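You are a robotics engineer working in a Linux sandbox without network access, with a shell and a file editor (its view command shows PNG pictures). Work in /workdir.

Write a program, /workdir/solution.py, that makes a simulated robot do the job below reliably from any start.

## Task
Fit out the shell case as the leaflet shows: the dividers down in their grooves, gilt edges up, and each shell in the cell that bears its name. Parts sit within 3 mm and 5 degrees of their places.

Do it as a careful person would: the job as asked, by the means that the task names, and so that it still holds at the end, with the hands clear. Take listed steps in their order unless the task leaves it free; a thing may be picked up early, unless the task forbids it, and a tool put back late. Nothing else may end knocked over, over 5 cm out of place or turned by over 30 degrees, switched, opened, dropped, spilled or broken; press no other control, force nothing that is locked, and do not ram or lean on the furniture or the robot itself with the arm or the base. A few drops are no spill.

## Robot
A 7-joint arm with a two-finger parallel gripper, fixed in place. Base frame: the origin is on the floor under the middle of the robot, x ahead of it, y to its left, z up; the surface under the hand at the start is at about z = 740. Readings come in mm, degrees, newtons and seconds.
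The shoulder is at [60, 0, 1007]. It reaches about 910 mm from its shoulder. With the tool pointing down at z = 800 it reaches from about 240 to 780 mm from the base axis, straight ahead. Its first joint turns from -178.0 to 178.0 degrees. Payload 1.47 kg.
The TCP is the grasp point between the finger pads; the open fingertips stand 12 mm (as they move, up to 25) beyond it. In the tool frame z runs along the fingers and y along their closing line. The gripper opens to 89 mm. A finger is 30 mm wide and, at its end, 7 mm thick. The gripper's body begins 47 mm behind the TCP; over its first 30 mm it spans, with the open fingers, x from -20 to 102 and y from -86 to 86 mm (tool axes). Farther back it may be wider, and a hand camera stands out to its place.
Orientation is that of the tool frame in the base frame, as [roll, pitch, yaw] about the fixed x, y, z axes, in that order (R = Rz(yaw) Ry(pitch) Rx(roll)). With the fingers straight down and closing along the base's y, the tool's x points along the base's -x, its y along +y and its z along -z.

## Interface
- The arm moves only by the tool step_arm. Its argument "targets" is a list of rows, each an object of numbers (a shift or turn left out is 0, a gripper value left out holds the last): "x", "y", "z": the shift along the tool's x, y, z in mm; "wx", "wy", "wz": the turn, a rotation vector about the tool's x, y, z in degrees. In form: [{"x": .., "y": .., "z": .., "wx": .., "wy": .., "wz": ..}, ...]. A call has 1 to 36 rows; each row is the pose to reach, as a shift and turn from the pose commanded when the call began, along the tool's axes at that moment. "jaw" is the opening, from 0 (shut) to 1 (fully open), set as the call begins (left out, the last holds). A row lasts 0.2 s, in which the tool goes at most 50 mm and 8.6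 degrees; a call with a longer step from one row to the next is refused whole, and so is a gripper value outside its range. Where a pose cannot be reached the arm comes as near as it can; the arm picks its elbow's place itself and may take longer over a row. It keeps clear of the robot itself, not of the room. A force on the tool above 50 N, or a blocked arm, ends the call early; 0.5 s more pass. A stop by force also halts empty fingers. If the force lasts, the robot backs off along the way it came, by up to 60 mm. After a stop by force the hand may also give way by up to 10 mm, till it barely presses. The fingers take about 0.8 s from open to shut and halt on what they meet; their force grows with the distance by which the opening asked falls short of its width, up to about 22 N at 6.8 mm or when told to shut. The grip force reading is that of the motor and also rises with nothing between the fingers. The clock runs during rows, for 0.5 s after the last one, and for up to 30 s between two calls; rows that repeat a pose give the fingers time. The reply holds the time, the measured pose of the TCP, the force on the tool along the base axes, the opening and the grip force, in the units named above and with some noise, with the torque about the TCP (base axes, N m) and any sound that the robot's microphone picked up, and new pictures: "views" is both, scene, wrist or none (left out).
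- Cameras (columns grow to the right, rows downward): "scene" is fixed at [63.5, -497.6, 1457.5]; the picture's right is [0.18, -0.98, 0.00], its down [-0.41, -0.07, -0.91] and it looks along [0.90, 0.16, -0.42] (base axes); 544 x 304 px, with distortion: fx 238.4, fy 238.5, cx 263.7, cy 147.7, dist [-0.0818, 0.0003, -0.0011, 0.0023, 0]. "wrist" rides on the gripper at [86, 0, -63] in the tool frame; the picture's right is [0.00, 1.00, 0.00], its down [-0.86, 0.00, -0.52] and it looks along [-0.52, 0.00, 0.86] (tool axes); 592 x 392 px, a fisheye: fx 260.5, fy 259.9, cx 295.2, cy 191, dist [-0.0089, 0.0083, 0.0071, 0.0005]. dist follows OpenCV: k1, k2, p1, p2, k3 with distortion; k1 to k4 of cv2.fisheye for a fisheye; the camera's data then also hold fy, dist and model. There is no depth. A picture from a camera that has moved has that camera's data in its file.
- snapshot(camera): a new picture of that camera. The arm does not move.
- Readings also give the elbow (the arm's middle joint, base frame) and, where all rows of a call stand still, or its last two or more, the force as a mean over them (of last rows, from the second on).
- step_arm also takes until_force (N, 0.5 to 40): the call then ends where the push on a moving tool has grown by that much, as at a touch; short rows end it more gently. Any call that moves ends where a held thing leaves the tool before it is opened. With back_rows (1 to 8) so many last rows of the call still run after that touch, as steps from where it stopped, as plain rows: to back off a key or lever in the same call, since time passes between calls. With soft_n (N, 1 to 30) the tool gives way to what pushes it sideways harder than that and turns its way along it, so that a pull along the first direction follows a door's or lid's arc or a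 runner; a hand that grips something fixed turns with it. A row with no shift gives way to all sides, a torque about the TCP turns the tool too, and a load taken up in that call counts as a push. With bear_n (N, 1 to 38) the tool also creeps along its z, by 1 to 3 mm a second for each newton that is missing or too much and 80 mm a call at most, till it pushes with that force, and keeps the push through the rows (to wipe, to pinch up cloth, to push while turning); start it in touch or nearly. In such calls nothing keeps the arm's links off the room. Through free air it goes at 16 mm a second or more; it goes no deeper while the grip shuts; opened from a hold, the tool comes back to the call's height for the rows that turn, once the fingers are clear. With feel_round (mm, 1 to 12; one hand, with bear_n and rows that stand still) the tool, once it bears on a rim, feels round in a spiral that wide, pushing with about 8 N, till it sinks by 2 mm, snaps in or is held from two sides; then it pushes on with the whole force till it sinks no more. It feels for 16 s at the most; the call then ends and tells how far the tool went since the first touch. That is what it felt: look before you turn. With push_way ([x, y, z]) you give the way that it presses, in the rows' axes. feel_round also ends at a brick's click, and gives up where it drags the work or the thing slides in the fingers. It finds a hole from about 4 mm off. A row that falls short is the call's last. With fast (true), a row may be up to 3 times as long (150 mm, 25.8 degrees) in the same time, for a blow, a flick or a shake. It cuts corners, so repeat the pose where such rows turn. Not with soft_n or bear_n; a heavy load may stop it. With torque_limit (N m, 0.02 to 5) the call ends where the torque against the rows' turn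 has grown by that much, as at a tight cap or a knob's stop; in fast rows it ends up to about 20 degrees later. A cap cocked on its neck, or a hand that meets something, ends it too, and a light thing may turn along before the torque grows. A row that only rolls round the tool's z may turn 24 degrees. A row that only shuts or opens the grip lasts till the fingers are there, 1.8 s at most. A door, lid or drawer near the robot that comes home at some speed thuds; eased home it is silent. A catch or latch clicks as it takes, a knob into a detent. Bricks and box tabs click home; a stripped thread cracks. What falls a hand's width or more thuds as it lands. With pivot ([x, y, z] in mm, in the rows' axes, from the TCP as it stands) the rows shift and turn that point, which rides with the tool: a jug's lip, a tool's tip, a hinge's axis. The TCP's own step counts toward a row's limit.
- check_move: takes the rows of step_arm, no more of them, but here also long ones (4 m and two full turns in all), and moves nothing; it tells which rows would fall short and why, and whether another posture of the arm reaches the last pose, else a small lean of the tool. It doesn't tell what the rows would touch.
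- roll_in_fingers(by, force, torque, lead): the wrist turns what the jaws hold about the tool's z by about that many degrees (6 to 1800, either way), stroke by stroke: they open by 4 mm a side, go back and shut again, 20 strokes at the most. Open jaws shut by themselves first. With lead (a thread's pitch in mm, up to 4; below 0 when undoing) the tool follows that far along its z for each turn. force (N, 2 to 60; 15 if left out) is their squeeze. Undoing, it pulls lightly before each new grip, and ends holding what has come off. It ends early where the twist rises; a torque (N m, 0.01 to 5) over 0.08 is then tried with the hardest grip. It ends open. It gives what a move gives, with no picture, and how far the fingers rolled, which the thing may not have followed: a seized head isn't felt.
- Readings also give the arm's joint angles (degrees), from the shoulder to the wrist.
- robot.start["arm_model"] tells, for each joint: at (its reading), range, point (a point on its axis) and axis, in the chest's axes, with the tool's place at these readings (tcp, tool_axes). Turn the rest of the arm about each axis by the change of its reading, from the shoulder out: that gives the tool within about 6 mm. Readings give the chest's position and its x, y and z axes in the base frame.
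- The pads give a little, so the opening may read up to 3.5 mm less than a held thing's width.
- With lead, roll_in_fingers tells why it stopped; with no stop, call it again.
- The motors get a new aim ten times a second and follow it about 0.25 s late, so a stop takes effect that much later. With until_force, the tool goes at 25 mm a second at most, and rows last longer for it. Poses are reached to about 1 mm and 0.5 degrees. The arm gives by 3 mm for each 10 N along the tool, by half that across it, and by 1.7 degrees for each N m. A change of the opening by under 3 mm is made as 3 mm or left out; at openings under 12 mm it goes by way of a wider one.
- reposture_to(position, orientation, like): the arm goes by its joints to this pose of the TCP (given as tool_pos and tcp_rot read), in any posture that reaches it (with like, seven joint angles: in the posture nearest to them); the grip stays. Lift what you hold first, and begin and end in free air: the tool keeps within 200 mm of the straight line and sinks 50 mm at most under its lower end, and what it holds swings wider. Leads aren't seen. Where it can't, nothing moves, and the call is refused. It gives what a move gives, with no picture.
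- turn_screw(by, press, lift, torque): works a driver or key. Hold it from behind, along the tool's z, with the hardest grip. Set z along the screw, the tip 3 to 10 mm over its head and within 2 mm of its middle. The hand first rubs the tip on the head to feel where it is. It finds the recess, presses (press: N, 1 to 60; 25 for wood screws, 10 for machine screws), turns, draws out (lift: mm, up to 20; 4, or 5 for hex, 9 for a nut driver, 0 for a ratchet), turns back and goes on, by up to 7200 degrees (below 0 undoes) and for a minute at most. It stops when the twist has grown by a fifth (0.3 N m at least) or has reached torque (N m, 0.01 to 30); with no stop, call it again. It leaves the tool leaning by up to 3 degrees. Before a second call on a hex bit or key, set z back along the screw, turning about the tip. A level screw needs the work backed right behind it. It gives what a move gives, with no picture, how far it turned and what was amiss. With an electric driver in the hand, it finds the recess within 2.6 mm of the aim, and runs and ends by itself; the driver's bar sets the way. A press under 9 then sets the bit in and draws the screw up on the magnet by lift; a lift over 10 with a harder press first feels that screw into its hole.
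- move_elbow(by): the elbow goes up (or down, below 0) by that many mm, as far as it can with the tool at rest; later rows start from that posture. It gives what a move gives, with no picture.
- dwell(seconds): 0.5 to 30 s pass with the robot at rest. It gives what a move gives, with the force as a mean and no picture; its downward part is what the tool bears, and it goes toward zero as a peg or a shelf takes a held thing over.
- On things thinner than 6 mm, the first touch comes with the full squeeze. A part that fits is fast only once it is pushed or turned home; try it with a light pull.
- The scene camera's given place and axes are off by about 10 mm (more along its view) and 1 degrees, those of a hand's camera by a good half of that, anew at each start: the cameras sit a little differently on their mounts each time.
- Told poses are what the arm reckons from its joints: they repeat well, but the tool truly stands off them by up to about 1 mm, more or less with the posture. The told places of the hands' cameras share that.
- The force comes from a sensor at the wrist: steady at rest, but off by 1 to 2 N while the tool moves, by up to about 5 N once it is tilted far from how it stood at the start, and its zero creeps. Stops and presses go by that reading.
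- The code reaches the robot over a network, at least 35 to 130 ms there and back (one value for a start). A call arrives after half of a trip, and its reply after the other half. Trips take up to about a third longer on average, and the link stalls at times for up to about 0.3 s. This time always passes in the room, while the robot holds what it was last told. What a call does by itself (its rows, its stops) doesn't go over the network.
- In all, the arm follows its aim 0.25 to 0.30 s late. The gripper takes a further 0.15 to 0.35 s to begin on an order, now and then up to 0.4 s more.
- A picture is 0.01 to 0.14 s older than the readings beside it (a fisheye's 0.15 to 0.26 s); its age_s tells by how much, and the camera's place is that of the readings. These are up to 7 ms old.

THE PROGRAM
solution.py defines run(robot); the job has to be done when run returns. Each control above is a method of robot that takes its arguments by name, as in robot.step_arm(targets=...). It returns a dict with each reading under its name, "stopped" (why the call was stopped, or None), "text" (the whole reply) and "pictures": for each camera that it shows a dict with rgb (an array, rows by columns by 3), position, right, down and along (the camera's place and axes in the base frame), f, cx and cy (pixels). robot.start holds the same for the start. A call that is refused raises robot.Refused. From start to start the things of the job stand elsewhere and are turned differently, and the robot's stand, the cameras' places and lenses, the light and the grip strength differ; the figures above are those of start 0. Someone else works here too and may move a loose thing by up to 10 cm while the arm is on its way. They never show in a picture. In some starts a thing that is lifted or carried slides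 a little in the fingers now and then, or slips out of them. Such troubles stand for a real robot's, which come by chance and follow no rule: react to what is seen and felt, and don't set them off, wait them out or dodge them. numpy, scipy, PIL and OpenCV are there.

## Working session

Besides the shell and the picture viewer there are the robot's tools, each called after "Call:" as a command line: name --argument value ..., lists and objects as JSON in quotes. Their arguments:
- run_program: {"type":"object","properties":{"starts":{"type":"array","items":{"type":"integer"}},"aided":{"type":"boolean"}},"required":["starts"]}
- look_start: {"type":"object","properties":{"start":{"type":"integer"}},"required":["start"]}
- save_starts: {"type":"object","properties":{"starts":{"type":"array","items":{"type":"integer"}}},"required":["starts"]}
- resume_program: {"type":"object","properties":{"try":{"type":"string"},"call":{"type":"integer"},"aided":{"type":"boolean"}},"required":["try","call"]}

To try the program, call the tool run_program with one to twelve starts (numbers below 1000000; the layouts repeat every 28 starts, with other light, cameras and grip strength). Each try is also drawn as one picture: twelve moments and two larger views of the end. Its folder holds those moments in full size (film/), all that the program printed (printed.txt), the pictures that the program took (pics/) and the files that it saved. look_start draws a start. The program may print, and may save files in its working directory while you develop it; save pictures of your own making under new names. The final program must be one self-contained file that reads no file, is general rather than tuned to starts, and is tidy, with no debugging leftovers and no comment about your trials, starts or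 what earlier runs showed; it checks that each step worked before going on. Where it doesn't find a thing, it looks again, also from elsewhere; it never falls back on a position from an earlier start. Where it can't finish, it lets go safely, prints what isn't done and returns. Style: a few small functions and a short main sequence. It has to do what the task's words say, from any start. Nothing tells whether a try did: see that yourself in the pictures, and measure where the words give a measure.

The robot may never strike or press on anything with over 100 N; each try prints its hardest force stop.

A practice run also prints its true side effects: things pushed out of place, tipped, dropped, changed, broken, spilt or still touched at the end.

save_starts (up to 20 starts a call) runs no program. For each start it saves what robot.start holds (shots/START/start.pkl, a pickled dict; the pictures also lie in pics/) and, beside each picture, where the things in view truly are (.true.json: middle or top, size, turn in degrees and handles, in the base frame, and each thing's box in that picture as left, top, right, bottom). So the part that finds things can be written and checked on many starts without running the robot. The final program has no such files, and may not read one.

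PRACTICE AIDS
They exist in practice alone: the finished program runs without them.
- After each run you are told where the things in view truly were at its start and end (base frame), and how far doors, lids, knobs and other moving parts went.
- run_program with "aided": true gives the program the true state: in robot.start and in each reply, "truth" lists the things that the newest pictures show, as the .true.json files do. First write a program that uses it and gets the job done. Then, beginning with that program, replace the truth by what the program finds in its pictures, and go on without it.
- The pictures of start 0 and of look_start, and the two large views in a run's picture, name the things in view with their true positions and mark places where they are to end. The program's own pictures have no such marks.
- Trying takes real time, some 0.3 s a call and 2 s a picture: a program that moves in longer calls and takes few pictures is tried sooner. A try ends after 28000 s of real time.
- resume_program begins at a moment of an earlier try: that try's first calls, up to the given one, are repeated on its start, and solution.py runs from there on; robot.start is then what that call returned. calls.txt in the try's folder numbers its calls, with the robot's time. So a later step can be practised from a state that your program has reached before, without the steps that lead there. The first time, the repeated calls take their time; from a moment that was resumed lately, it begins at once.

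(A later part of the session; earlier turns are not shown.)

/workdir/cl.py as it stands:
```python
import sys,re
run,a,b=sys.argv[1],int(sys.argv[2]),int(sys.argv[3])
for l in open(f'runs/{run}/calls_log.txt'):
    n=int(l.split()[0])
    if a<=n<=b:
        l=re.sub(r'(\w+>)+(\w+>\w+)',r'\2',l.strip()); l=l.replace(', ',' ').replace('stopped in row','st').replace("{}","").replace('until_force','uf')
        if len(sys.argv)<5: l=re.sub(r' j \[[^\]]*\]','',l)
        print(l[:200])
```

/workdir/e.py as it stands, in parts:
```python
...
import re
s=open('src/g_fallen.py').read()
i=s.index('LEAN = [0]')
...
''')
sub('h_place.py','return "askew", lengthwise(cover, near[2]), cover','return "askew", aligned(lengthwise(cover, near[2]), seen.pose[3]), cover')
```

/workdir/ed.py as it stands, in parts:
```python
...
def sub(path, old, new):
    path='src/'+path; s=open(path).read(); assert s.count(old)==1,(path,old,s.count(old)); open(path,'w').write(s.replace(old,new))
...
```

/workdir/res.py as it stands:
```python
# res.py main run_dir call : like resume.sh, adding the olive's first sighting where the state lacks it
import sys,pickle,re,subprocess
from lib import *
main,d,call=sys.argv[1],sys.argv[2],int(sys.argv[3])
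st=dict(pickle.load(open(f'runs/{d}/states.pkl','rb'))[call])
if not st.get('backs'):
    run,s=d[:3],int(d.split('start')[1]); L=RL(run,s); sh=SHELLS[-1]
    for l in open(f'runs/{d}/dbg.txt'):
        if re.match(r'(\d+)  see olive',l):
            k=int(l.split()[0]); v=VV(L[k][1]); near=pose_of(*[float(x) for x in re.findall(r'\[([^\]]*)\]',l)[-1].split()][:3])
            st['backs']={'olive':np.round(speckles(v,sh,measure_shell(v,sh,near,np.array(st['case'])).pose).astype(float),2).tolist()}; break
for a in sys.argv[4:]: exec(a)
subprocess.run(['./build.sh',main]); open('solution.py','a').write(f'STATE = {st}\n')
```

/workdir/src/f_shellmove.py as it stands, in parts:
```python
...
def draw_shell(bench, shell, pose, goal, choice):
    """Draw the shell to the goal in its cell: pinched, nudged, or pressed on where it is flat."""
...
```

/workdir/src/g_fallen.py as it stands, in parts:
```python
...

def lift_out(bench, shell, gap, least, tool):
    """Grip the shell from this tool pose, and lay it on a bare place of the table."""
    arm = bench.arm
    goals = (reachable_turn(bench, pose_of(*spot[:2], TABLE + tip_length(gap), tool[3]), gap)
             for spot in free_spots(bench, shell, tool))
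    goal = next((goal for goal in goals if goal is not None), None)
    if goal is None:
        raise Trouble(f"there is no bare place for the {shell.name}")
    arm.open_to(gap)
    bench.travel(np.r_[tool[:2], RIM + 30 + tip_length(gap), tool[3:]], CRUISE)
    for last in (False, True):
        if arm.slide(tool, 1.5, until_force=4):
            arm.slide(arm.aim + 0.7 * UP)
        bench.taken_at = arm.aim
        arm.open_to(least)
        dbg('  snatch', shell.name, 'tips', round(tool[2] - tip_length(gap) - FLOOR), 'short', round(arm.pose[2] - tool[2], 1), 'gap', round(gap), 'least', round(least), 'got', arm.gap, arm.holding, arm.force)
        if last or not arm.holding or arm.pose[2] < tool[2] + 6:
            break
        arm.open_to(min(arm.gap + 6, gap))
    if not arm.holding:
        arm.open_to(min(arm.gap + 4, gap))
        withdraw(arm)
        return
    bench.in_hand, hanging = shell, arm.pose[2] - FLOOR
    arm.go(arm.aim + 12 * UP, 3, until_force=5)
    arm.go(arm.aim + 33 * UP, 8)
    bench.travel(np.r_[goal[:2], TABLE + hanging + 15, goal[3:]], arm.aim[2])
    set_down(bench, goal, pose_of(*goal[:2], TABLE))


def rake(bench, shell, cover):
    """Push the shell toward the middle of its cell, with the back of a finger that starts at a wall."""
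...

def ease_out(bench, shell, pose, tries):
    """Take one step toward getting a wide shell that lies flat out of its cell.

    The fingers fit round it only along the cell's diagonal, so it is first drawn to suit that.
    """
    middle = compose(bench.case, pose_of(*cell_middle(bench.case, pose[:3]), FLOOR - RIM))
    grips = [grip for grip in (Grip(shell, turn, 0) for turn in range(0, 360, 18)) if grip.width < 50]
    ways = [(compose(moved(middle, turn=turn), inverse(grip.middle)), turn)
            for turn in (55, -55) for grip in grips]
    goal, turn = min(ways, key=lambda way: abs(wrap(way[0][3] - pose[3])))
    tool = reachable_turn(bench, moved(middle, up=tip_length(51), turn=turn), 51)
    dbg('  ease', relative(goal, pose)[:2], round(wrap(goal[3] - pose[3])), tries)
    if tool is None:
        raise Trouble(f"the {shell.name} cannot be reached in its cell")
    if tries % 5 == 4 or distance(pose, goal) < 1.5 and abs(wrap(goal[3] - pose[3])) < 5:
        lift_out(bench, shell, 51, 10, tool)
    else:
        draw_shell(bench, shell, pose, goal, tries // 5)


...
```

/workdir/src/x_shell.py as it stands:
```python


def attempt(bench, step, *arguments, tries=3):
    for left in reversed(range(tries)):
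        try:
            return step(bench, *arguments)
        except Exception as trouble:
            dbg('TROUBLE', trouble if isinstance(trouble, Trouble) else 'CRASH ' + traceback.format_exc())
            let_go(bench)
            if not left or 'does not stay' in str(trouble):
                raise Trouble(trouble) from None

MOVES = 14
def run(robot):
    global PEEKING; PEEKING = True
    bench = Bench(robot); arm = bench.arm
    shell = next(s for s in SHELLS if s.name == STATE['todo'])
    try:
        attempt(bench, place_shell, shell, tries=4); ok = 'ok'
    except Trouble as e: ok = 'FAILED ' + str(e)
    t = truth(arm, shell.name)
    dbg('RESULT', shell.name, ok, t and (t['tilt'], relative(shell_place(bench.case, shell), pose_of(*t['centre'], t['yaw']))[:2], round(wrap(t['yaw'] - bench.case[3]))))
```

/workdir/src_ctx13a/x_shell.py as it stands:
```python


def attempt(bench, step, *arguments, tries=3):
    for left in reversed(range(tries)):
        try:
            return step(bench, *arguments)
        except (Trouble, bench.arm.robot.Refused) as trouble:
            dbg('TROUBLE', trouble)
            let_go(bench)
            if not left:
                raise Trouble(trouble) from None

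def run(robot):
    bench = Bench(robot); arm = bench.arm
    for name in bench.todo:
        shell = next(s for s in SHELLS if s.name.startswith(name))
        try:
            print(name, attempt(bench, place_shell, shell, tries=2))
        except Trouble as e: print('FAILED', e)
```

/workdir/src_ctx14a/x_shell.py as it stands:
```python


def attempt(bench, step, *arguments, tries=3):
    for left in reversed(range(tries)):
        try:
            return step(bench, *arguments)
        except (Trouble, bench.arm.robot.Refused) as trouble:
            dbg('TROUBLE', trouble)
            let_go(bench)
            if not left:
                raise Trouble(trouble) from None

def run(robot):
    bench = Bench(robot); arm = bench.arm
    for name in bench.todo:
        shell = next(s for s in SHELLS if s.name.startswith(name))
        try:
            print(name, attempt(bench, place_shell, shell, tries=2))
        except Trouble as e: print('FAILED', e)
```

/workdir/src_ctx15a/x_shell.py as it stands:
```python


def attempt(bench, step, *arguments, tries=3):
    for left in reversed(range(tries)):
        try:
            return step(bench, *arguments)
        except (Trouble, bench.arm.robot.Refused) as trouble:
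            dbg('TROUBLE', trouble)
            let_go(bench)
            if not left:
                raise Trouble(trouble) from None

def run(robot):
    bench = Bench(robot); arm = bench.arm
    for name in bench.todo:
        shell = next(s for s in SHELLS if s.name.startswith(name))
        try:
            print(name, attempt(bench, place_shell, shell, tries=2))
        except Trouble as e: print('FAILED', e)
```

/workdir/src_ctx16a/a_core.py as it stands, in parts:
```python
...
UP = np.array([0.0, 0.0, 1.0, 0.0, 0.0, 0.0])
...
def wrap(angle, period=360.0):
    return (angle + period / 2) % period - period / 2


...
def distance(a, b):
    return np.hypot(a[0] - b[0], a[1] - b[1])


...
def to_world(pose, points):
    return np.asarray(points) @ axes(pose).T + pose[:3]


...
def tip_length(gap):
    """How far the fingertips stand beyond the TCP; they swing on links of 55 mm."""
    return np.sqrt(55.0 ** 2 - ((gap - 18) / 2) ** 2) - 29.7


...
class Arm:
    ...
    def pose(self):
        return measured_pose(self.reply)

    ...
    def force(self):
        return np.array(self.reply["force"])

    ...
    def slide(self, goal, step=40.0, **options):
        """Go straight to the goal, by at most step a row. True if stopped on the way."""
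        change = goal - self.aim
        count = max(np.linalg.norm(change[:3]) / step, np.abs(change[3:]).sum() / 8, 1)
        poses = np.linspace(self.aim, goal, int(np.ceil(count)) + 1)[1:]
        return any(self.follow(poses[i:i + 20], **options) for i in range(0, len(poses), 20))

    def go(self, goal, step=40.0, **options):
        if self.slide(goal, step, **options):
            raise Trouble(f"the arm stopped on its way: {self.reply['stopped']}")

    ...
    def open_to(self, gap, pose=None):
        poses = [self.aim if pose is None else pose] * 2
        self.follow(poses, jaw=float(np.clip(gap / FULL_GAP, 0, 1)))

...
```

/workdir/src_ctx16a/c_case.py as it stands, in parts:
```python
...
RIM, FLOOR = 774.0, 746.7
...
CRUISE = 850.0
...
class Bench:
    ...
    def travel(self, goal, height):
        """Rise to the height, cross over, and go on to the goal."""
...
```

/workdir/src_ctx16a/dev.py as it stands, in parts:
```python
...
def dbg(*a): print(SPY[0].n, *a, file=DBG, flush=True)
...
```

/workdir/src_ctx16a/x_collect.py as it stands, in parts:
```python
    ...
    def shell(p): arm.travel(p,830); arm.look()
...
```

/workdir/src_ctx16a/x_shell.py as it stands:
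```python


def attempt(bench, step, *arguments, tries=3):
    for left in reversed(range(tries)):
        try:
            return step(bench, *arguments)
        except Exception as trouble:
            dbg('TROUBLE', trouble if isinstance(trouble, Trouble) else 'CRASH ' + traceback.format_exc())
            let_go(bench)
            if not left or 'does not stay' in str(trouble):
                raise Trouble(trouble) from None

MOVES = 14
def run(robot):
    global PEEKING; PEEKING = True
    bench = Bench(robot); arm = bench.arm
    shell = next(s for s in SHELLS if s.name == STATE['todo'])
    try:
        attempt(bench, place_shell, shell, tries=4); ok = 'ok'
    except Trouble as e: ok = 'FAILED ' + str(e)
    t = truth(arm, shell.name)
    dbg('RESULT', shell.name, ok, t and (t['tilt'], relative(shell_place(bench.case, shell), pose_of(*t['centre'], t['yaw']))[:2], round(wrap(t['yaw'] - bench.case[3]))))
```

```bash
cd /workdir && ls runs | tail -3 && grep -v " see \| cover " runs/077_start361/dbg.txt | head -90
```

```text
076_start365
076_start366
077_start361
1 TILT small scallop shell [512.0, 305.0, 753.0] 134.0 167
7  back scallop [0.5, 0.91, 1.02] [512.5 305.7 746.7 317.1]
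13  back scallop [0.77, 0.84, 1.0] [512.7 306.  746.7 317.4]
13 LIE scallop back (167, [512.0, 305.0, 753.0])
13   ease [ 0.1 -4.7] 9 0
17 TILT small scallop shell [513.0, 304.0, 753.0] 135.0 180
17   draw turn 18 gap 37.1 52.1 h 16.3 [0.1 0.4 0.5] 36.5 0
24  back scallop [0.76, 0.78, 1.0] [512.9 304.8 746.7 681.4]
24 LIE scallop back (167, [512.0, 304.0, 753.0])
24   ease [ 0.7 -5.5] 5 1
28   draw turn 0 gap 35.7 48.7 h 15.8 [ 0.1 -0.1  0.1] 35.5 0
35  back scallop [0.78, 0.78, 1.0] [513.6 304.6 746.7 683.2]
35 LIE scallop back (167, [513.0, 304.0, 753.0])
35   ease [ 1.4 -5.5] 3 2
39   draw turn 0 gap 37.7 48.7 h 15.7 [-0.3  0.1  0.2] 37.6 0
46  back scallop [0.78, 0.78, 0.99] [513.5 303.8 746.7 684.8]
46 LIE scallop back (167, [513.0, 303.0, 753.0])
46   ease [ 1.7 -5.8] 2 3
50   draw turn 0 gap 35.7 48.7 h 15.8 [-0.4  0.1  0.8] 35.2 0
57  back scallop [0.79, 0.83, 1.0] [513.8 304.3 746.7 685.1]
57 LIE scallop back (167, [513.0, 304.0, 753.0])
57   ease [ 1.7 -5.6] 1 4
69   snatch scallop tips 0 short 27.8 gap 51 least 10 got 9.1 False [-0.3  0.5  0.3]
76  back scallop [0.78, 0.77, 1.0] [513.7 304.2 746.7 685.4]
76 LIE scallop back (167, [513.0, 304.0, 753.0])
76   ease [ 1.7 -5.5] 1 5
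80   draw turn -180 gap 35.7 48.7 h 15.8 [-0.5 -0.2  0.5] 35.5 0
87  back scallop [0.77, 0.79, 0.99] [513.9 304.3 746.7 685.1]
87 LIE scallop back (167, [513.0, 304.0, 753.0])
87   ease [ 1.8 -5.4] 1 6
91   draw turn -180 gap 36.7 48.7 h 15.7 [ 0.2 -0.1  0.5] 36.5 0
92 TILT small scallop shell [514.0, 305.0, 753.0] 146.0 179
98  back scallop [0.79, 0.8, 0.99] [513.9 304.6 746.7 686. ]
98 LIE scallop back (167, [513.0, 304.0, 753.0])
98   ease [ 1.8 -5.2] 1 7
102   draw turn -180 gap 36.7 48.7 h 15.8 [-0.5  0.1  0.2] 37.1 0
109  back scallop [0.78, 0.79, 1.0] [513.9 304.  746.7 685.9]
109 LIE scallop back (167, [513.0, 304.0, 753.0])
109   ease [ 1.9 -5.5] 1 8
113   draw turn -180 gap 35.7 48.7 h 15.7 [-0.2  0.   0.7] 35.5 0
120  back scallop [0.78, 0.81, 0.99] [513.6 304.  746.7 685.5]
120 LIE scallop back (167, [513.0, 304.0, 753.0])
120   ease [ 1.7 -5.6] 1 9
130 TILT small scallop shell [512.0, 302.0, 756.0] 146.0 147
132 TILT small scallop shell [516.0, 305.0, 759.0] 143.0 136
132   snatch scallop tips 0 short 12.6 gap 51 least 10 got 27.5 True [-3.5 -5.7 14.4]
134 TILT small scallop shell [517.0, 306.0, 755.0] 137.0 151
136   snatch scallop tips 0 short 15.8 gap 51 least 10 got 23.2 True [-2.3 -2.7 11.9]
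137 TILT small scallop shell [517.0, 305.0, 767.0] 142.0 107
137 TROUBLE the arm stopped on its way: stopped in row 4: the force on the tool changed by as much as was asked; the commanded pose now lies on the row's line, as far along as the tool got
139 TILT small scallop shell [516.0, 308.0, 767.0] 140.0 108
145  back scallop [0.81, 0.72, 1.0] [517.8 311.6 746.7   0.5]
145 LIE scallop back (167, [518.0, 311.0, 753.0])
145   ease [1.  2.8] -34 0
149   draw turn 0 gap 39.7 48.7 h 15.4 [0.2 0.1 0.7] 40.0 0
156  back scallop [0.78, 0.71, 1.0] [515.  313.1 746.7 696.4]
156 LIE scallop back (167, [514.0, 312.0, 753.0])
156   ease [-2.2  2.5] -10 1
160   draw turn 0 gap 35.7 48.7 h 16.0 [0.3 0.2 0.7] 36.0 0
161   unload 1.0 0.7
168  back scallop [0.8, 0.75, 1.0] [514.  314.2 746.7 331.3]
168 LIE scallop back (167, [514.0, 313.0, 753.0])
168   ease [-3.3  2.8] -5 2
172 TILT small scallop shell [514.0, 313.0, 753.0] 150.0 173
172   draw turn 72 gap 39.7 53.7 h 17.0 [0.1 0.4 1.4] 40.0 0
179  back scallop [0.81, 0.74, 1.0] [514.2 312.  746.7 687.5]
179 LIE scallop back (167, [514.0, 311.0, 753.0])
179   ease [-2.2  1. ] -1 3
183   draw turn 72 gap 41.7 53.7 h 16.9 [0.5 0.2 0.9] 42.4 0
184   unload -1.3 0.0
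191  back scallop [0.8, 0.74, 0.99] [514.5 310.9 746.7 685.8]
191 LIE scallop back (167, [514.0, 310.0, 753.0])
191   ease [-1.2  0.3] 1 4
203   snatch scallop tips 0 short 26.9 gap 51 least 10 got 9.1 False [0.1 0.4 0.1]
212  back scallop [0.79, 0.74, 1.0] [514.7 311.2 746.7 686. ]
212 LIE scallop back (167, [514.0, 310.0, 753.0])
212   ease [-1.2  0.3] 1 5
224   snatch scallop tips 0 short 27.0 gap 51 least 10 got 10.4 False [0.  0.6 0.3]
231  back scallop [0.8, 0.76, 1.0] [514.5 310.7 746.7 685.8]
231 LIE scallop back (167, [514.0, 310.0, 753.0])
231   ease [-1.3  0.3] 1 6
243   snatch scallop tips 0 short 27.7 gap 51 least 10 got 9.1 False [-0.1  0.7  0.3]
250  back scallop [0.8, 0.73, 1.0] [514.8 310.8 746.7 685.2]
250 LIE scallop back (167, [514.0, 310.0, 753.0])
250   ease [-1.1  0.4] 1 7
262   snatch scallop tips 0 short 26.8 gap 51 least 10 got 9.9 False [0.  0.8 0.2]
269  back scallop [0.8, 0.7, 1.0] [514.9 310.7 746.7 685.3]
269 LIE scallop back (167, [514.0, 310.0, 753.0])
269   ease [-1.1  0.4] 1 8
281   snatch scallop tips 0 short 27.5 gap 51 least 10 got 9.9 False [0.1 0.8 0.4]
```

```bash
cd /workdir && python - <<'E'
from ed import *
sub('g_fallen.py','''def lift_out(bench, shell, gap, least, tool):
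    """Grip the shell from this tool pose, and lay it on a bare place of the table."""''','''def lift_out(bench, shell, gap, least, tool, cramped=False):
    """Grip the shell from this tool pose, and lay it on a bare place of the table.

    Where they are cramped, the fingers go into the cell before they open that far.
    """''')
sub('g_fallen.py','''    arm.open_to(gap)
    bench.travel(np.r_[tool[:2], RIM + 30 + tip_length(gap), tool[3:]], CRUISE)
''','''    arm.open_to(gap - 8 * cramped)
    bench.travel(np.r_[tool[:2], RIM + 30 + tip_length(gap), tool[3:]], CRUISE)
    if cramped:
        arm.slide(tool, 1.5, until_force=3)
        dbg('  entered', round(arm.pose[2] - tool[2], 1))
        arm.open_to(gap, arm.aim + 1.5 * UP)
        dbg('  opened', arm.gap, arm.reply['grip_force'], arm.force)
''')
sub('g_fallen.py','''    arm.go(arm.aim + 12 * UP, 3, until_force=5)
''','''    arm.go(arm.aim + max(0.35 * arm.force[2], 0) * UP)
    arm.go(arm.aim + 12 * UP, 3, until_force=5)
''')
sub('g_fallen.py','''    if tries % 5 == 4 or distance(pose, goal) < 1.5 and abs(wrap(goal[3] - pose[3])) < 5:
        lift_out(bench, shell, 51, 10, tool)
    else:
        draw_shell(bench, shell, pose, goal, tries // 5)''','''    if tries % 3 == 2 or tries % 3 and distance(pose, goal) < 1.5 and abs(wrap(goal[3] - pose[3])) < 5:
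        lift_out(bench, shell, 52, 5, tool, cramped=True)
    else:
        draw_shell(bench, shell, pose, goal, tries // 3)''')
E
python res.py src/x_shell.py 076_start361 596 "st['todo']='scallop'"
```

```text
(no output)
```

Call:
resume_program --try "076_start361" --call 596 --aided true

```text
start 361: the program ran to its end; ended at 1531 s after 273 calls; force stops 0; side effects: none; picture: runs/078_start361/film.png
truly, at the start (base frame, mm): shell case middle [509.0, 200.0, 757.0], turned -89.0 degrees; long divider middle [590.0, 538.0, 760.0], turned -8.0 degrees; long divider middle [584.0, 490.0, 760.0], turned -8.0 degrees; short divider middle [577.0, 443.0, 760.0], turned -8.0 degrees; short divider middle [570.0, 395.0, 760.0], turned -8.0 degrees; small scallop shell middle [580.0, -58.0, 747.0], turned -3.0 degrees; small whelk shell middle [761.0, -19.0, 753.0], turned 91.0 degrees; small cockle shell middle [305.0, -82.0, 750.0], turned 127.0 degrees; small cowrie shell middle [836.0, 30.0, 750.0], turned 158.0 degrees; small red starfish middle [668.0, 102.0, 747.0], turned -175.0 degrees; small moon snail shell middle [690.0, -26.0, 750.0], turned -161.0 degrees; small turret shell middle [850.0, -127.0, 749.0], turned -69.0 degrees; small urchin shell middle [550.0, -207.0, 751.0], turned 154.0 degrees; small olive shell middle [447.0, -54.0, 750.0], turned 170.0 degrees
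truly, at the end (base frame, mm): shell case middle [448.0, 226.0, 757.0], turned -89.0 degrees; long divider middle [482.0, 227.0, 760.0], turned 91.0 degrees; long divider middle [414.0, 225.0, 760.0], turned 91.0 degrees; short divider middle [449.0, 186.0, 760.0], turned 1.0 degrees; short divider middle [448.0, 267.0, 760.0], turned 1.0 degrees; small scallop shell middle [519.0, 320.0, 753.0], turned 147.0 degrees; small whelk shell middle [761.0, -19.0, 753.0], turned 91.0 degrees; small cockle shell middle [305.0, -82.0, 750.0], turned 127.0 degrees; small cowrie shell middle [442.0, 306.0, 756.0], turned -89.0 degrees; small red starfish middle [668.0, 102.0, 747.0], turned -175.0 degrees; small moon snail shell middle [690.0, -26.0, 750.0], turned -161.0 degrees; small turret shell middle [372.0, 304.0, 755.0], turned -89.0 degrees; small urchin shell middle [550.0, -207.0, 751.0], turned 154.0 degrees; small olive shell middle [447.0, -54.0, 750.0], turned 170.0 degrees; divider block middle [580.0, 466.0, 747.0], turned -8.0 degrees; shell case leaflet middle [884.0, 308.0, 873.0], turned -92.0 degrees
```

```bash
cd /workdir && d=$(ls runs | tail -1); echo $d; grep -v " see \| cover \| back " runs/$d/dbg.txt | head -90
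```

```text
078_start361
1 TILT small scallop shell [512.0, 305.0, 753.0] 134.0 167
13   ease [-0.  -4.7] 9 0
17   draw turn 18 gap 37.1 52.1 h 11.7 [-0.5 -0.1  0.4] 36.8 0
18   unload -1.2 1.0
19   unload -0.9 1.0
26   ease [ 1.2 -4.7] 5 1
30 TILT small scallop shell [514.0, 305.0, 753.0] 141.0 180
30   draw turn 0 gap 38.7 48.7 h 15.5 [ 0.  -0.1  1. ] 38.4 0
37   ease [ 1.5 -4.8] 3 2
47 TILT small scallop shell [513.0, 304.0, 756.0] 144.0 147
47   entered 7.2
48   opened 51.5 0.0 [-1.6 -1.3  0.1]
49 TILT small scallop shell [513.0, 306.0, 755.0] 145.0 153
51 TILT small scallop shell [516.0, 307.0, 760.0] 142.0 134
51   snatch scallop tips 0 short 13.7 gap 52 least 5 got 25.9 True [-2.4 -4.5 15.1]
55   snatch scallop tips 0 short 16.7 gap 52 least 5 got 22.4 True [-2.6 -2.5 10.7]
57 TILT small scallop shell [517.0, 306.0, 766.0] 141.0 112
57 TROUBLE the arm stopped on its way: stopped in row 4: the force on the tool changed by as much as was asked; the commanded pose now lies on the row's line, as far along as the tool got
59 TILT small scallop shell [517.0, 307.0, 766.0] 138.0 114
69   ease [-2.3 11.3] -4 0
73   draw turn 0 gap 20.7 48.7 h 16.6 [-0.1 -0.1  0.5] 20.3 0
80   ease [-2.3 11.3] -1 1
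84   draw turn 0 gap 21.7 48.7 h 16.6 [-0.3  0.   0. ] 21.1 0
91   ease [-2.4 11.2] -1 2
101   entered 15.5
102 TILT small scallop shell [520.0, 320.0, 753.0] 149.0 173
102   opened 52.0 0.1 [-0.9  0.3 -0.1]
103 TILT small scallop shell [520.0, 321.0, 753.0] 149.0 179
105   snatch scallop tips 0 short 14.9 gap 52 least 5 got 4.0 False [-1.1  0.3  1.7]
112   ease [-2.4 11.1] -1 3
116   draw turn 180 gap 21.7 48.7 h 16.4 [-0.2 -0.1  0.4] 22.1 0
117   unload -0.8 0.1
118   unload -1.0 0.2
125   ease [-2.4 11. ] -1 4
129   draw turn -180 gap 22.7 48.7 h 16.4 [-0.3  0.5  0.4] 23.2 0
130   unload -1.5 1.0
131   unload -1.3 1.0
132   unload -0.9 0.8
139   ease [-2.4 10.9] -1 5
149   entered 15.4
150   opened 52.0 0.0 [-1.2  0.  -0.3]
153   snatch scallop tips 0 short 16.7 gap 52 least 5 got 4.5 False [-0.3  0.8  0.1]
160   ease [-2.5 10.9] -1 6
164   draw turn 162 gap 21.6 52.6 h 17.1 [ 0.  -0.2  0.1] 21.1 0
165   unload -1.2 0.5
166   unload -0.9 0.3
175   ease [-2.6 10.8] -1 7
179   draw turn 162 gap 21.6 52.6 h 17.3 [-0.1  0.   1. ] 22.1 0
180   unload -1.3 0.4
181   unload -1.2 0.1
188   ease [-2.5 10.8] -1 8
198   entered 15.4
199   opened 52.0 0.1 [-0.6 -1.2  0. ]
202   snatch scallop tips 0 short 16.2 gap 52 least 5 got 4.0 False [0.1 0.4 0.4]
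209   ease [-2.4 10.8] -1 9
213   draw turn -18 gap 21.6 52.6 h 17.3 [-0.4  0.2 -0.1] 22.1 0
220   ease [-2.5 10.8] -1 10
224   draw turn -18 gap 21.6 52.6 h 17.0 [ 0.  -0.1  0.3] 21.6 0
231   ease [-2.5 10.8] -1 11
241   entered 15.3
242   opened 51.5 0.0 [-1.1 -1.5 -0.5]
245   snatch scallop tips 0 short 15.5 gap 52 least 5 got 5.1 False [-0.3  0.4  3. ]
252   ease [-2.5 10.8] 0 12
256   draw turn 0 gap 22.7 48.7 h 16.6 [0.2 0.  0. ] 22.4 0
257   unload 1.0 0.6
258   unload 1.1 1.4
265   ease [-2.5 10.7] 0 13
269   draw turn 0 gap 22.7 48.7 h 16.6 [ 0.1 -0.2  0.8] 22.1 0
270   unload 0.9 0.6
272 TROUBLE the scallop does not stay in its place
273 RESULT scallop FAILED the scallop does not stay in its place (167, array([-9.6,  7.8]), -125)
```

```bash
cd /workdir && python cl.py 078_start361 44 62; python cl.py 077_start361 128 140
```

```text
44 1118.8 lift_out>travel [515.3 309.4 849.7 -33.6 -0.0 -0.1] e [0.1 -0.5 -0.3 -0.1] F [0.1 0.6 0.5] [-0.08 0.02 -0.01] g 44.0 0.0 
45 1119.9 lift_out>travel [515.1 309.2 826.5 -33.5 0.1 -0.0] e [-0.1 -0.7 -0.1 -0.0] F [-0.1 0.5 0.5] [-0.08 -0.01 -0.01] g 44.0 0.1 
46 1124.5 ease_out>lift_out [515.5 309.5 797.6 -33.5 0.1 -0.0] e [0.3 -0.3 0.3 -0.0] F [-0.5 0.5 0.2] [-0.08 -0.05 -0.01] g 44.0 0.0 {'uf': 3}
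47 1128.5 ease_out>lift_out [515.2 309.6 776.7 -33.5 0.1 -0.1] e [-0.0 -0.3 7.2 -0.0] F [-0.2 0.3 1.0] [-0.1 -0.02 0.0] g 44.5 0.1 {'uf': 3} st 16: the force on the tool changed by as much
48 1130.1 lift_out>open_to [515.0 309.2 777.4 -33.5 0.1 -0.1] e [-0.2 -0.7 -0.8 -0.0] F [-1.6 -1.3 0.1] [-0.1 0.01 0.0] g 51.5 0.0 {'jaw': 0.5842696629213483}
49 1132.0 ease_out>lift_out [515.1 309.3 773.7 -33.5 0.1 -0.1] e [-0.1 -0.6 4.2 -0.0] F [-1.8 -1.4 0.3] [-0.1 0.01 -0.01] g 51.5 0.0 {'uf': 4} st 6: the force on the tool changed by as much a
50 1132.8 ease_out>lift_out [515.1 309.3 773.9 -33.5 -0.0 -0.2] e [-0.1 -0.6 -0.5 -0.0] F [-2.0 -1.6 -0.8] [-0.15 0.02 -0.01] g 51.5 0.0 
51 1134.5 lift_out>open_to [518.7 309.5 783.2 -33.5 0.3 -0.3] e [3.5 -0.4 8.8 -0.0] F [-2.4 -4.5 15.1] [-0.48 0.29 0.02] g 25.9 27.9 {'jaw': 0.056179775280898875}
52 1136.6 lift_out>open_to [518.9 309.8 783.4 -33.6 0.4 -0.3] e [0.2 0.3 0.2 -0.1] F [-0.1 0.6 0.3] [-0.09 0.0 -0.02] g 31.7 0.1 {'jaw': 0.35842696629213483}
53 1137.8 ease_out>lift_out [517.5 309.7 779.1 -33.6 0.3 0.1] e [2.3 -0.2 9.6 -0.1] F [-0.4 0.6 0.8] [-0.11 -0.04 -0.02] g 31.7 0.2 {'uf': 4} st 2: the force on the tool changed by as much a
54 1138.6 ease_out>lift_out [517.4 309.7 780.0 -33.6 -0.2 0.1] e [-0.3 0.1 0.2 -0.1] F [-0.2 0.5 0.3] [-0.07 -0.02 -0.01] g 31.7 0.1 
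55 1140.1 lift_out>open_to [518.5 309.1 786.2 -33.7 -0.0 -0.3] e [0.8 -0.5 6.4 -0.2] F [-2.6 -2.5 10.7] [-0.45 0.21 -0.04] g 22.4 28.1 {'jaw': 0.056179775280898875}
56 1140.9 ease_out>lift_out [518.4 309.4 788.2 -33.7 0.1 -0.2] e [-0.1 0.3 -1.7 0.0] F [-1.4 -2.8 8.1] [-0.36 0.13 -0.02] g 20.8 28.2 
57 1142.5 ease_out>lift_out [518.4 310.2 797.3 -33.6 -0.1 0.1] e [-0.1 1.1 -4.6 0.1] F [-0.8 0.0 6.5] [-0.2 0.06 -0.03] g 16.3 28.3 {'uf': 5} st 4: the force on the tool changed by as much a
58 1143.7 let_go>feel_down [518.1 310.1 797.8 -33.7 0.1 0.2] e [0.4 0.5 13.0 -0.2] F [0.2 1.2 1.6] [-0.11 -0.03 -0.01] g 16.3 27.8 {'uf': 3.0} st 2: the force on the tool changed by as much a
59 1145.1 let_go>open_to [517.3 309.3 796.4 -33.7 0.1 0.1] e [-1.2 0.2 -0.9 0.0] F [-0.2 0.5 0.4] [-0.08 -0.02 -0.01] g 20.8 0.1 {'jaw': 0.2393258426966292}
60 1146.2 let_go>withdraw [516.8 309.5 813.4 -33.7 -0.0 0.2] e [-1.7 0.4 -0.6 -0.0] F [-0.3 0.2 0.3] [-0.04 -0.03 -0.02] g 20.8 0.0 
61 1148.0 locate_shell>open_to [516.8 309.8 813.6 -33.7 -0.0 0.2] e [-1.2 0.6 -0.2 0.0] F [-0.5 0.2 0.1] [-0.04 -0.05 -0.02] g 88.3 0.0 {'jaw': 1.0}
62 1148.9 look_from>travel [516.3 308.9 849.7 -33.6 0.1 0.2] e [-1.7 -0.3 -0.3 0.1] F [-0.4 0.5 0.2] [-0.1 -0.05 -0.01] g 88.3 0.0 
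128 1285.3 lift_out>travel [515.1 309.9 826.7 -33.3 -0.1 -0.1] e [-0.2 0.4 -0.1 0.2] F [-0.4 1.0 0.4] [-0.14 -0.05 -0.01] g 50.9 0.0 
129 1290.0 ease_out>lift_out [515.0 310.0 796.7 -33.4 -0.1 -0.2] e [-0.2 0.4 -0.7 0.1] F [0.0 0.7 0.4] [-0.12 0.01 -0.01] g 50.9 0.1 {'uf': 4}
130 1294.4 ease_out>lift_out [515.2 309.2 774.0 -33.4 -0.1 -0.2] e [-0.1 -0.3 4.5 0.1] F [-0.5 0.4 1.1] [-0.12 0.0 -0.01] g 50.9 0.5 {'uf': 4} st 18: the force on the tool changed by as much
131 1295.2 ease_out>lift_out [515.2 309.3 774.1 -33.4 -0.1 -0.2] e [-0.1 -0.2 -0.6 0.1] F [-0.6 0.3 0.7] [-0.1 -0.04 -0.01] g 50.9 0.7 
132 1296.9 lift_out>open_to [516.8 307.8 782.1 -33.5 0.2 -0.6] e [1.5 -1.7 7.4 0.0] F [-3.5 -5.7 14.4] [-0.56 0.23 0.01] g 27.5 27.8 {'jaw': 0.11235955056179775}
133 1299.6 lift_out>open_to [518.0 306.0 788.9 -33.8 0.3 -1.2] e [1.2 -1.8 6.8 -0.3] F [-0.2 0.7 0.3] [-0.1 -0.04 -0.01] g 33.6 0.1 {'jaw': 0.37640449438202245}
134 1300.8 ease_out>lift_out [515.7 308.3 778.8 -33.4 -0.0 -0.3] e [0.4 -1.2 9.3 0.1] F [-0.2 0.6 0.1] [-0.11 -0.02 -0.01] g 33.6 0.4 {'uf': 4} st 3: the force on the tool changed by as much a
135 1301.7 ease_out>lift_out [516.0 309.0 779.2 -33.4 -0.0 0.3] e [-0.5 1.1 -0.1 0.2] F [-0.2 0.7 0.4] [-0.12 -0.03 -0.02] g 33.6 0.0 
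136 1303.3 lift_out>open_to [517.1 308.5 785.3 -33.5 0.3 -0.2] e [0.6 0.6 6.0 0.1] F [-2.3 -2.7 11.9] [-0.49 0.14 -0.03] g 23.2 28.3 {'jaw': 0.11235955056179775}
137 1305.2 ease_out>lift_out [517.0 308.9 797.2 -33.4 0.4 -0.1] e [-0.1 0.4 -0.1 0.1] F [-0.6 0.3 3.8] [-0.2 0.03 -0.02] g 16.3 15.9 {'uf': 5} st 4: the force on the tool changed by as much a
138 1306.4 let_go>feel_down [516.7 308.2 797.8 -33.5 0.1 0.5] e [0.2 0.3 13.5 0.1] F [-0.6 0.2 1.7] [-0.12 -0.03 -0.02] g 16.0 14.7 {'uf': 3.0} st 2: the force on the tool changed by as much a
139 1307.8 let_go>open_to [515.9 308.9 796.8 -33.5 0.1 -0.0] e [-1.2 0.4 -0.4 0.0] F [0.0 0.7 0.2] [-0.1 0.01 -0.01] g 21.1 0.1 {'jaw': 0.23595505617977527}
140 1308.9 let_go>withdraw [516.0 308.3 813.8 -33.5 0.1 -0.0] e [-1.1 -0.2 -0.2 0.0] F [-0.2 0.5 0.3] [-0.08 -0.02 -0.01] g 21.1 0.1 
```

```bash
cd /workdir && python - <<'E'
from ed import *
sub('g_fallen.py','''    arm.go(arm.aim + max(0.35 * arm.force[2], 0) * UP)
    arm.go(arm.aim + 12 * UP, 3, until_force=5)
''','''    arm.go(arm.aim + 12 * UP, 3, until_force=5 + float(np.clip(arm.force[2], 0, 20)))
''')
sub('g_fallen.py','''    if tries % 3 == 2 or tries % 3 and distance(pose, goal) < 1.5 and abs(wrap(goal[3] - pose[3])) < 5:
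        lift_out(bench, shell, 52, 5, tool, cramped=True)
    else:''','''    if tries % 3 == 2:
        lift_out(bench, shell, 52, 5, tool, cramped=True)
    elif lie == "back" and distance(pose, goal) > 5.5:
        rake(bench, shell, to_world(pose, shell.outline))
    else:''')
sub('g_fallen.py','def ease_out(bench, shell, pose, tries):','def ease_out(bench, shell, lie, pose, tries):')
sub('h_place.py','ease_out(bench, shell, pose, tries)','ease_out(bench, shell, lie, pose, tries)')
E
python res.py src/x_shell.py 076_start361 596 "st['todo']='scallop'"
```

```text
(no output)
```

Call:
resume_program --try "076_start361" --call 596 --aided true

```text
start 361: the program ran to its end; ended at 1358 s after 179 calls; force stops 0; side effects: none; picture: runs/079_start361/film.png
truly, at the start (base frame, mm): shell case middle [509.0, 200.0, 757.0], turned -89.0 degrees; long divider middle [590.0, 538.0, 760.0], turned -8.0 degrees; long divider middle [584.0, 490.0, 760.0], turned -8.0 degrees; short divider middle [577.0, 443.0, 760.0], turned -8.0 degrees; short divider middle [570.0, 395.0, 760.0], turned -8.0 degrees; small scallop shell middle [580.0, -58.0, 747.0], turned -3.0 degrees; small whelk shell middle [761.0, -19.0, 753.0], turned 91.0 degrees; small cockle shell middle [305.0, -82.0, 750.0], turned 127.0 degrees; small cowrie shell middle [836.0, 30.0, 750.0], turned 158.0 degrees; small red starfish middle [668.0, 102.0, 747.0], turned -175.0 degrees; small moon snail shell middle [690.0, -26.0, 750.0], turned -161.0 degrees; small turret shell middle [850.0, -127.0, 749.0], turned -69.0 degrees; small urchin shell middle [550.0, -207.0, 751.0], turned 154.0 degrees; small olive shell middle [447.0, -54.0, 750.0], turned 170.0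 degrees
truly, at the end (base frame, mm): shell case middle [448.0, 226.0, 757.0], turned -89.0 degrees; long divider middle [482.0, 226.0, 760.0], turned 91.0 degrees; long divider middle [413.0, 225.0, 760.0], turned 91.0 degrees; short divider middle [449.0, 185.0, 760.0], turned 1.0 degrees; short divider middle [447.0, 266.0, 760.0], turned 1.0 degrees; small scallop shell middle [510.0, 307.0, 753.0], turned -90.0 degrees; small whelk shell middle [761.0, -19.0, 753.0], turned 91.0 degrees; small cockle shell middle [305.0, -82.0, 750.0], turned 127.0 degrees; small cowrie shell middle [442.0, 306.0, 756.0], turned -89.0 degrees; small red starfish middle [668.0, 102.0, 747.0], turned -175.0 degrees; small moon snail shell middle [690.0, -26.0, 750.0], turned -161.0 degrees; small turret shell middle [372.0, 304.0, 755.0], turned -89.0 degrees; small urchin shell middle [550.0, -207.0, 751.0], turned 154.0 degrees; small olive shell middle [447.0, -54.0, 750.0], turned 170.0 degrees; divider block middle [580.0, 466.0, 747.0], turned -8.0 degrees; shell case leaflet middle [884.0, 308.0, 873.0], turned -92.0 degrees
```

```bash
cd /workdir && d=$(ls runs | tail -1); echo $d; grep -v " see \| cover \| back " runs/$d/dbg.txt | head -90
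```

```text
079_start361
1 TILT small scallop shell [512.0, 305.0, 753.0] 134.0 167
13   ease [ 0.1 -4.8] 9 0
17 TILT small scallop shell [513.0, 304.0, 753.0] 136.0 175
17   draw turn 18 gap 37.1 52.1 h 16.4 [0.2 0.2 0.8] 36.8 0
24   ease [-0.4 -5.8] 3 1
28 TILT small scallop shell [510.0, 305.0, 755.0] 138.0 158
29   rake scallop 1 [ 3.6 -3.7] room 1.3 h 2.5 way 4.2
35 TILT small scallop shell [513.0, 301.0, 757.0] 143.0 147
36   rake scallop 0 [3.6 0. ] room 7.2 h 0.8 way 3.6
43   ease [-1.  -3.9] 7 2
53   entered 7.2
54   opened 51.2 0.0 [-0.6 -0.1  0.6]
55 TILT small scallop shell [513.0, 307.0, 755.0] 138.0 155
57   snatch scallop tips 0 short 6.5 gap 52 least 5 got 45.1 True [-0.7  0.   2.8]
60 TILT small scallop shell [515.0, 311.0, 753.0] 138.0 168
60   snatch scallop tips 0 short 0.9 gap 52 least 5 got 44.8 True [0.  0.9 1.1]
85   took scallop pitch 0 w 52.6 open 62.7 gap 50.4 ground 0.8 [-0.4, 0.1, 3.0]
108 TILT small scallop shell [383.0, 100.0, 839.0] 5.0 109
109 TILT small scallop shell [387.0, 81.0, 840.0] 2.0 105
112   stand [ 0.8 -0.6 -0.7 -0.3  0.1  0.4] 55.2
114   wall [-1.9 -0.6 -0.3] [0.1 0.3 0.3]
115 TILT small scallop shell [388.0, 85.0, 757.0] 2.0 120
116   peek opened ([388.0, 85.0, 757.0], 120) 58.4
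118   peek swung ([387.0, 85.0, 757.0], 120) 58.4
121 TILT small scallop shell [388.0, 37.0, 781.0] 12.0 51
122   peek turned ([387.0, 37.0, 781.0], 51) 53.6
132 LIE scallop upright (0, [390.0, 25.0, 747.0])
139   took scallop pitch 0 w 54.4 open 64.5 gap 54.4 ground 0.3 [0.5, 0.4, 2.4]
146   laid drop 19.7 met 0.3 [-0.2, 0.6, 1.0] 54.4
155 LIE scallop upright (0, [512.0, 308.0, 753.0])
155 OFF scallop [-0.5  2. ] 3.7
159   draw turn 72 gap 40.7 53.7 h 8.9 [-0.1  0.4  0.5] 41.3 0
160   unload 1.7 1.1
161   unload 1.2 1.3
168 LIE scallop upright (0, [511.0, 306.0, 753.0])
168 OFF scallop [1.3 0.3] 5.7
172   draw turn 126 gap 39.9 52.9 h 8.3 [-0.4  0.   0.8] 39.7 0
179 LIE scallop upright (0, [510.0, 307.0, 753.0])
179 OFF scallop [ 0.7 -0.9] -1.3
179 RESULT scallop ok (0, array([ 2.1, -0.8]), -2)
```

```bash
cd /workdir && python res.py src/x_shell.py 071_start2 876 "st['todo']='scallop'"
```

```text
(no output)
```

Call:
resume_program --try "071_start2" --call 876 --aided true

```text
start 2: the program ran to its end; ended at 1773 s after 199 calls; force stops 5, the hardest at 71 N; side effects: none; picture: runs/080_start2/film.png
truly, at the start (base frame, mm): shell case middle [625.0, 142.0, 757.0], turned -170.0 degrees; long divider middle [548.0, 547.0, 760.0], turned 18.0 degrees; long divider middle [562.0, 501.0, 760.0], turned 18.0 degrees; short divider middle [577.0, 455.0, 760.0], turned 18.0 degrees; short divider middle [592.0, 410.0, 760.0], turned 18.0 degrees; small scallop shell middle [311.0, 7.0, 747.0], turned -125.0 degrees; small whelk shell middle [485.0, -270.0, 753.0], turned 30.0 degrees; small cockle shell middle [538.0, -41.0, 750.0], turned 31.0 degrees; small cowrie shell middle [351.0, 102.0, 750.0], turned 43.0 degrees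; small red starfish middle [699.0, -137.0, 747.0], turned 157.0 degrees; small moon snail shell middle [717.0, -44.0, 750.0], turned -50.0 degrees; small turret shell middle [571.0, -154.0, 749.0], turned 20.0 degrees; small urchin shell middle [377.0, -206.0, 751.0], turned -112.0 degrees; small olive shell middle [422.0, 161.0, 750.0], turned 124.0 degrees
truly, at the end (base frame, mm): shell case middle [625.0, 142.0, 757.0], turned -170.0 degrees; long divider middle [631.0, 108.0, 760.0], turned 10.0 degrees; long divider middle [619.0, 177.0, 760.0], turned 10.0 degrees; short divider middle [586.0, 135.0, 760.0], turned 100.0 degrees; short divider middle [665.0, 149.0, 760.0], turned 100.0 degrees; small scallop shell middle [716.0, 93.0, 753.0], turned -171.0 degrees; small whelk shell middle [485.0, -270.0, 753.0], turned 30.0 degrees; small cockle shell middle [538.0, -41.0, 750.0], turned 31.0 degrees; small cowrie shell middle [709.0, 161.0, 756.0], turned -176.0 degrees; small red starfish middle [699.0, -137.0, 747.0], turned 157.0 degrees; small moon snail shell middle [719.0, -42.0, 750.0], turned -48.0 degrees; small turret shell middle [701.0, -77.0, 746.0], turned -39.0 degrees; small urchin shell middle [563.0, 134.0, 757.0], turned 22.0 degrees; small olive shell middle [422.0, 161.0, 750.0], turned 124.0 degrees; shell case leaflet middle [909.0, 211.0, 873.0], turned -88.0 degrees; divider block middle [570.0, 477.0, 747.0], turned 18.0 degrees
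```

```bash
cd /workdir && d=$(ls runs | tail -1); echo $d; grep -v " see \| cover \| back " runs/$d/dbg.txt | head -70; python res.py src/x_shell.py 071_start3 846 "st['todo']='starfish'"
```

```text
080_start2
1 TILT small turret shell [701.0, -77.0, 746.0] -39.0 90
1 TILT small urchin shell [563.0, 135.0, 757.0] 22.0 177
12   spot scallop 0.51 [631.2  77.8]
15 LIE scallop upright (0, [634.0, 77.0, 753.0])
15 OFF scallop [83.7  1.3] 8.7
15   ease [-0.6 -3.8] 46 0
19   draw turn 72 gap 36.7 53.7 h 10.6 [0.  0.4 0.2] 36.7 0
20   unload -1.2 0.9
21   unload 0.9 0.8
28 LIE scallop upright (0, [636.0, 75.0, 753.0])
28 OFF scallop [81.6  3.8] 15.7
28   ease [ 0.2 -0.7] 39 1
32   draw turn 72 gap 41.7 53.7 h 7.7 [ 0.2 -0.3  0.5] 42.0 0
39 LIE scallop upright (0, [637.0, 74.0, 753.0])
39 OFF scallop [81.   4.2] 22.4
39   ease [0.2 0. ] 33 2
49   entered 7.4
50   opened 51.2 0.0 [-0.1  0.9 -0.5]
53 LOST 1513.4 ease_out>lift_out>open_to [639.   75.2 784.6  65.3   0.2  -0.4] gap 0.0
53   snatch scallop tips 0 short 15.1 gap 52 least 5 got 0.0 False [-0.5 -0.4 -0.3]
60 LIE scallop upright (0, [635.0, 76.0, 753.0])
60 OFF scallop [82.2  2. ] 22.4
60   ease [-0.9 -2.3] 33 3
64   draw turn -144 gap 41.3 53.3 h 9.2 [ 0.3  0.  -0.2] 41.1 0
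65   unload 1.1 0.7
72 LIE scallop upright (0, [638.0, 72.0, 753.0])
72 OFF scallop [80.5  6.2] 27.1
72   ease [1.5 1.6] 28 4
76   draw turn -144 gap 42.3 53.3 h 7.2 [ 1.  -0.2  0.7] 42.8 0
83 LIE scallop upright (0, [637.0, 73.0, 753.0])
83 OFF scallop [81.4  5.6] 31.2
83   ease [1.5 0.5] 24 5
93   entered 8.1
94   opened 51.7 0.0 [-0.1  0.9 -0.9]
96   snatch scallop tips 0 short 3.0 gap 52 least 5 got 49.6 True [0.2 0.8 4.1]
97 LOST 1596.3 place_shell>ease_out>lift_out [637.2  73.8 784.9  65.2   0.1   0.1] gap 5.6
97 TROUBLE the arm stopped on its way: stopped in row 4: the held thing left the tool; the commanded pose is now the measured one
103 LIE scallop upright (0, [631.0, 76.0, 753.0])
103 OFF scallop [87.3  1.9] 35.7
103   ease [ 1.9 -6.5] 19 0
107   draw turn 18 gap 37.1 52.1 h 11.1 [0.5 0.3 0. ] 36.7 0
108   unload -1.5 1.5
109   unload -1.5 1.2
116 LIE scallop upright (0, [635.0, 72.0, 753.0])
116 OFF scallop [83.7  6.6] 41.6
116   ease [ 3.7 -0.8] 13 1
120   draw turn 72 gap 37.7 53.7 h 10.1 [ 0.1 -0.1  0.2] 37.6 0
121   unload -2.1 1.5
122   unload -1.9 1.5
123   unload -1.5 1.9
130 LIE scallop upright (0, [638.0, 73.0, 753.0])
130 OFF scallop [80.8  5.7] 47.3
130   ease [1.3 1. ] 8 2
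140   entered 5.7
141   opened 51.7 0.0 [ 0.1  0.  -1.1]
143   snatch scallop tips 0 short 0.4 gap 52 least 5 got 49.6 True [ 0.2  0.  -1. ]
156 LIE scallop upright (0, [617.0, -50.0, 747.0])
163   took scallop pitch 0 w 54.4 open 64.5 gap 54.7 ground -0.3 [0.1, -0.1, -0.5]
169   laid drop 19.7 met 0.4 [0.6, -0.1, -1.1] 54.7
176 LIE scallop upright (0, [717.0, 90.0, 753.0])
176 OFF scallop [-0.3  2.6] 3.5
180   draw turn 72 gap 41.7 53.7 h 8.0 [ 0.2 -0.1  1.1] 41.1 0
187 LIE scallop upright (0, [715.0, 91.0, 753.0])
187 OFF scallop [1.8 1.1] 4.6
191   draw turn 126 gap 38.9 52.9 h 7.5 [ 0.2 -0.1  0.5] 38.8 0
192   unload -2.1 1.7
199 LIE scallop upright (0, [716.0, 93.0, 753.0])
199 OFF scallop [0.3 0. ] -1.5
199 RESULT scallop ok (0, array([-0.3, -0.1]), -1)
```

Call:
resume_program --try "071_start3" --call 846 --aided true

```text
start 3: the program ran to its end; ended at 1651 s after 161 calls; force stops 0; side effects: none; picture: runs/081_start3/film.png
truly, at the start (base frame, mm): shell case middle [388.0, 73.0, 757.0], turned 94.0 degrees; long divider middle [676.0, 465.0, 760.0], turned -6.0 degrees; long divider middle [671.0, 418.0, 760.0], turned -6.0 degrees; short divider middle [666.0, 370.0, 760.0], turned -6.0 degrees; short divider middle [661.0, 322.0, 760.0], turned -6.0 degrees; small scallop shell middle [584.0, -152.0, 747.0], turned -13.0 degrees; small whelk shell middle [731.0, -47.0, 753.0], turned -115.0 degrees; small cockle shell middle [650.0, -41.0, 750.0], turned 86.0 degrees; small cowrie shell middle [366.0, -133.0, 750.0], turned -11.0 degrees; small red starfish middle [677.0, 69.0, 747.0], turned 119.0 degrees; small moon snail shell middle [448.0, -138.0, 750.0], turned -94.0 degrees; small turret shell middle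 [678.0, -151.0, 749.0], turned 151.0 degrees; small urchin shell middle [574.0, 78.0, 751.0], turned -41.0 degrees; small olive shell middle [597.0, -271.0, 750.0], turned 42.0 degrees
truly, at the end (base frame, mm): shell case middle [388.0, 74.0, 757.0], turned 94.0 degrees; long divider middle [354.0, 71.0, 760.0], turned 94.0 degrees; long divider middle [423.0, 76.0, 760.0], turned 94.0 degrees; short divider middle [386.0, 114.0, 760.0], turned 4.0 degrees; short divider middle [392.0, 33.0, 760.0], turned 4.0 degrees; small scallop shell middle [328.0, -10.0, 753.0], turned 96.0 degrees; small whelk shell middle [322.0, 70.0, 759.0], turned 96.0 degrees; small cockle shell middle [318.0, 150.0, 756.0], turned 93.0 degrees; small cowrie shell middle [366.0, -133.0, 750.0], turned -11.0 degrees; small red starfish middle [393.0, 73.0, 753.0], turned 94.0 degrees; small moon snail shell middle [387.0, 155.0, 756.0], turned 95.0 degrees; small urchin shell middle [574.0, 78.0, 751.0], turned -41.0 degrees; small olive shell middle [455.0, 160.0, 756.0], turned 95.0 degrees
```

```bash
cd /workdir && d=$(ls runs | tail -1); echo $d; grep -v " see \| cover \| back " runs/$d/dbg.txt | head -70
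```

```text
081_start3
1 TILT small red starfish [385.0, 61.0, 752.0] 156.0 157
8 LIE starfish askew (157, [385.0, 61.0, 752.0])
16   snatch starfish tips 32 short -0.2 gap 60 least 0 got 0.0 False [-0.5 -0.9  0.3]
23 LIE starfish askew (157, [385.0, 61.0, 752.0])
28   rake starfish 0 [-12.5   0.6] room 0.7 h 1.7 way 13.0
35   ease [-11.1   5.8] 1 2
43   entered 10.1
44   opened 52.1 0.0 [-0.3 -0.9  0.2]
47   snatch starfish tips 0 short 11.2 gap 52 least 5 got 31.1 True [-3.1 -1.6  7.6]
51   snatch starfish tips 0 short 12.0 gap 52 least 5 got 31.6 True [-0.6 -1.2  3.1]
76   took starfish pitch 0 w 49.7 open 59.7 gap 48.7 ground 0.0 [-1.0, -1.0, 2.8]
100 TILT small red starfish [611.0, -29.0, 817.0] 14.0 129
101 TILT small red starfish [519.0, -56.0, 864.0] 126.0 107
102 TILT small red starfish [461.0, -64.0, 842.0] -169.0 68
105   stand [ 0.   0.5  0.5 -0.1 -0.1  0.2] 54.0
107   wall [-2.7 -0.  -0.1] [-0.3 -1.7  0.3]
109   peek opened ([462.0, -75.0, 747.0], 0) 56.3
111   peek swung ([462.0, -75.0, 747.0], 0) 56.3
112 TROUBLE the fingers did not get the starfish
118 LIE starfish upright (0, [462.0, -75.0, 747.0])
130   took starfish pitch 0 w 52.3 open 62.3 gap 54.0 ground 0.2 [0.5, -0.7, 1.3]
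141 LIE starfish upright (0, [471.0, -151.0, 747.0])
148   took starfish pitch 0 w 49.7 open 59.7 gap 50.1 ground 0.0 [0.2, -0.1, 1.8]
154   laid drop 19.7 met -0.2 [0.2, -0.7, 0.2] 50.1
161 LIE starfish upright (0, [393.0, 73.0, 753.0])
161 OFF starfish [-0.8  0.4] 0.2
161 RESULT starfish ok (0, array([ 2. , -0.3]), 0)
```

```bash
cd /workdir && for d in 080_start2 071_start2; do echo $d; grep -o "stopped in row [0-9]*: .*\|stopped.*" runs/$d/calls_log.txt | sed 's/row [0-9]*//' | cut -c1-45 | sort | uniq -c; done; grep -n "force on the tool\( rose\| exce\| went\| is\| was\)\|above\|blocked" runs/071_start2/calls_log.txt | cut -c1-260 | head; ls runs/071_start2; grep -i "stop" runs/071_start2/calls.txt | head -5
```

```text
080_start2
     14 stopped in : the force on the tool changed by
      2 stopped in : the held thing left the tool; th
071_start2
     82 stopped in : the force on the tool changed by
      9 stopped in : the held thing left the tool; th
calls.txt
calls_log.txt
dbg.txt
film
film.png
log.pkl
pics
printed.txt
solution.py
states.pkl
```

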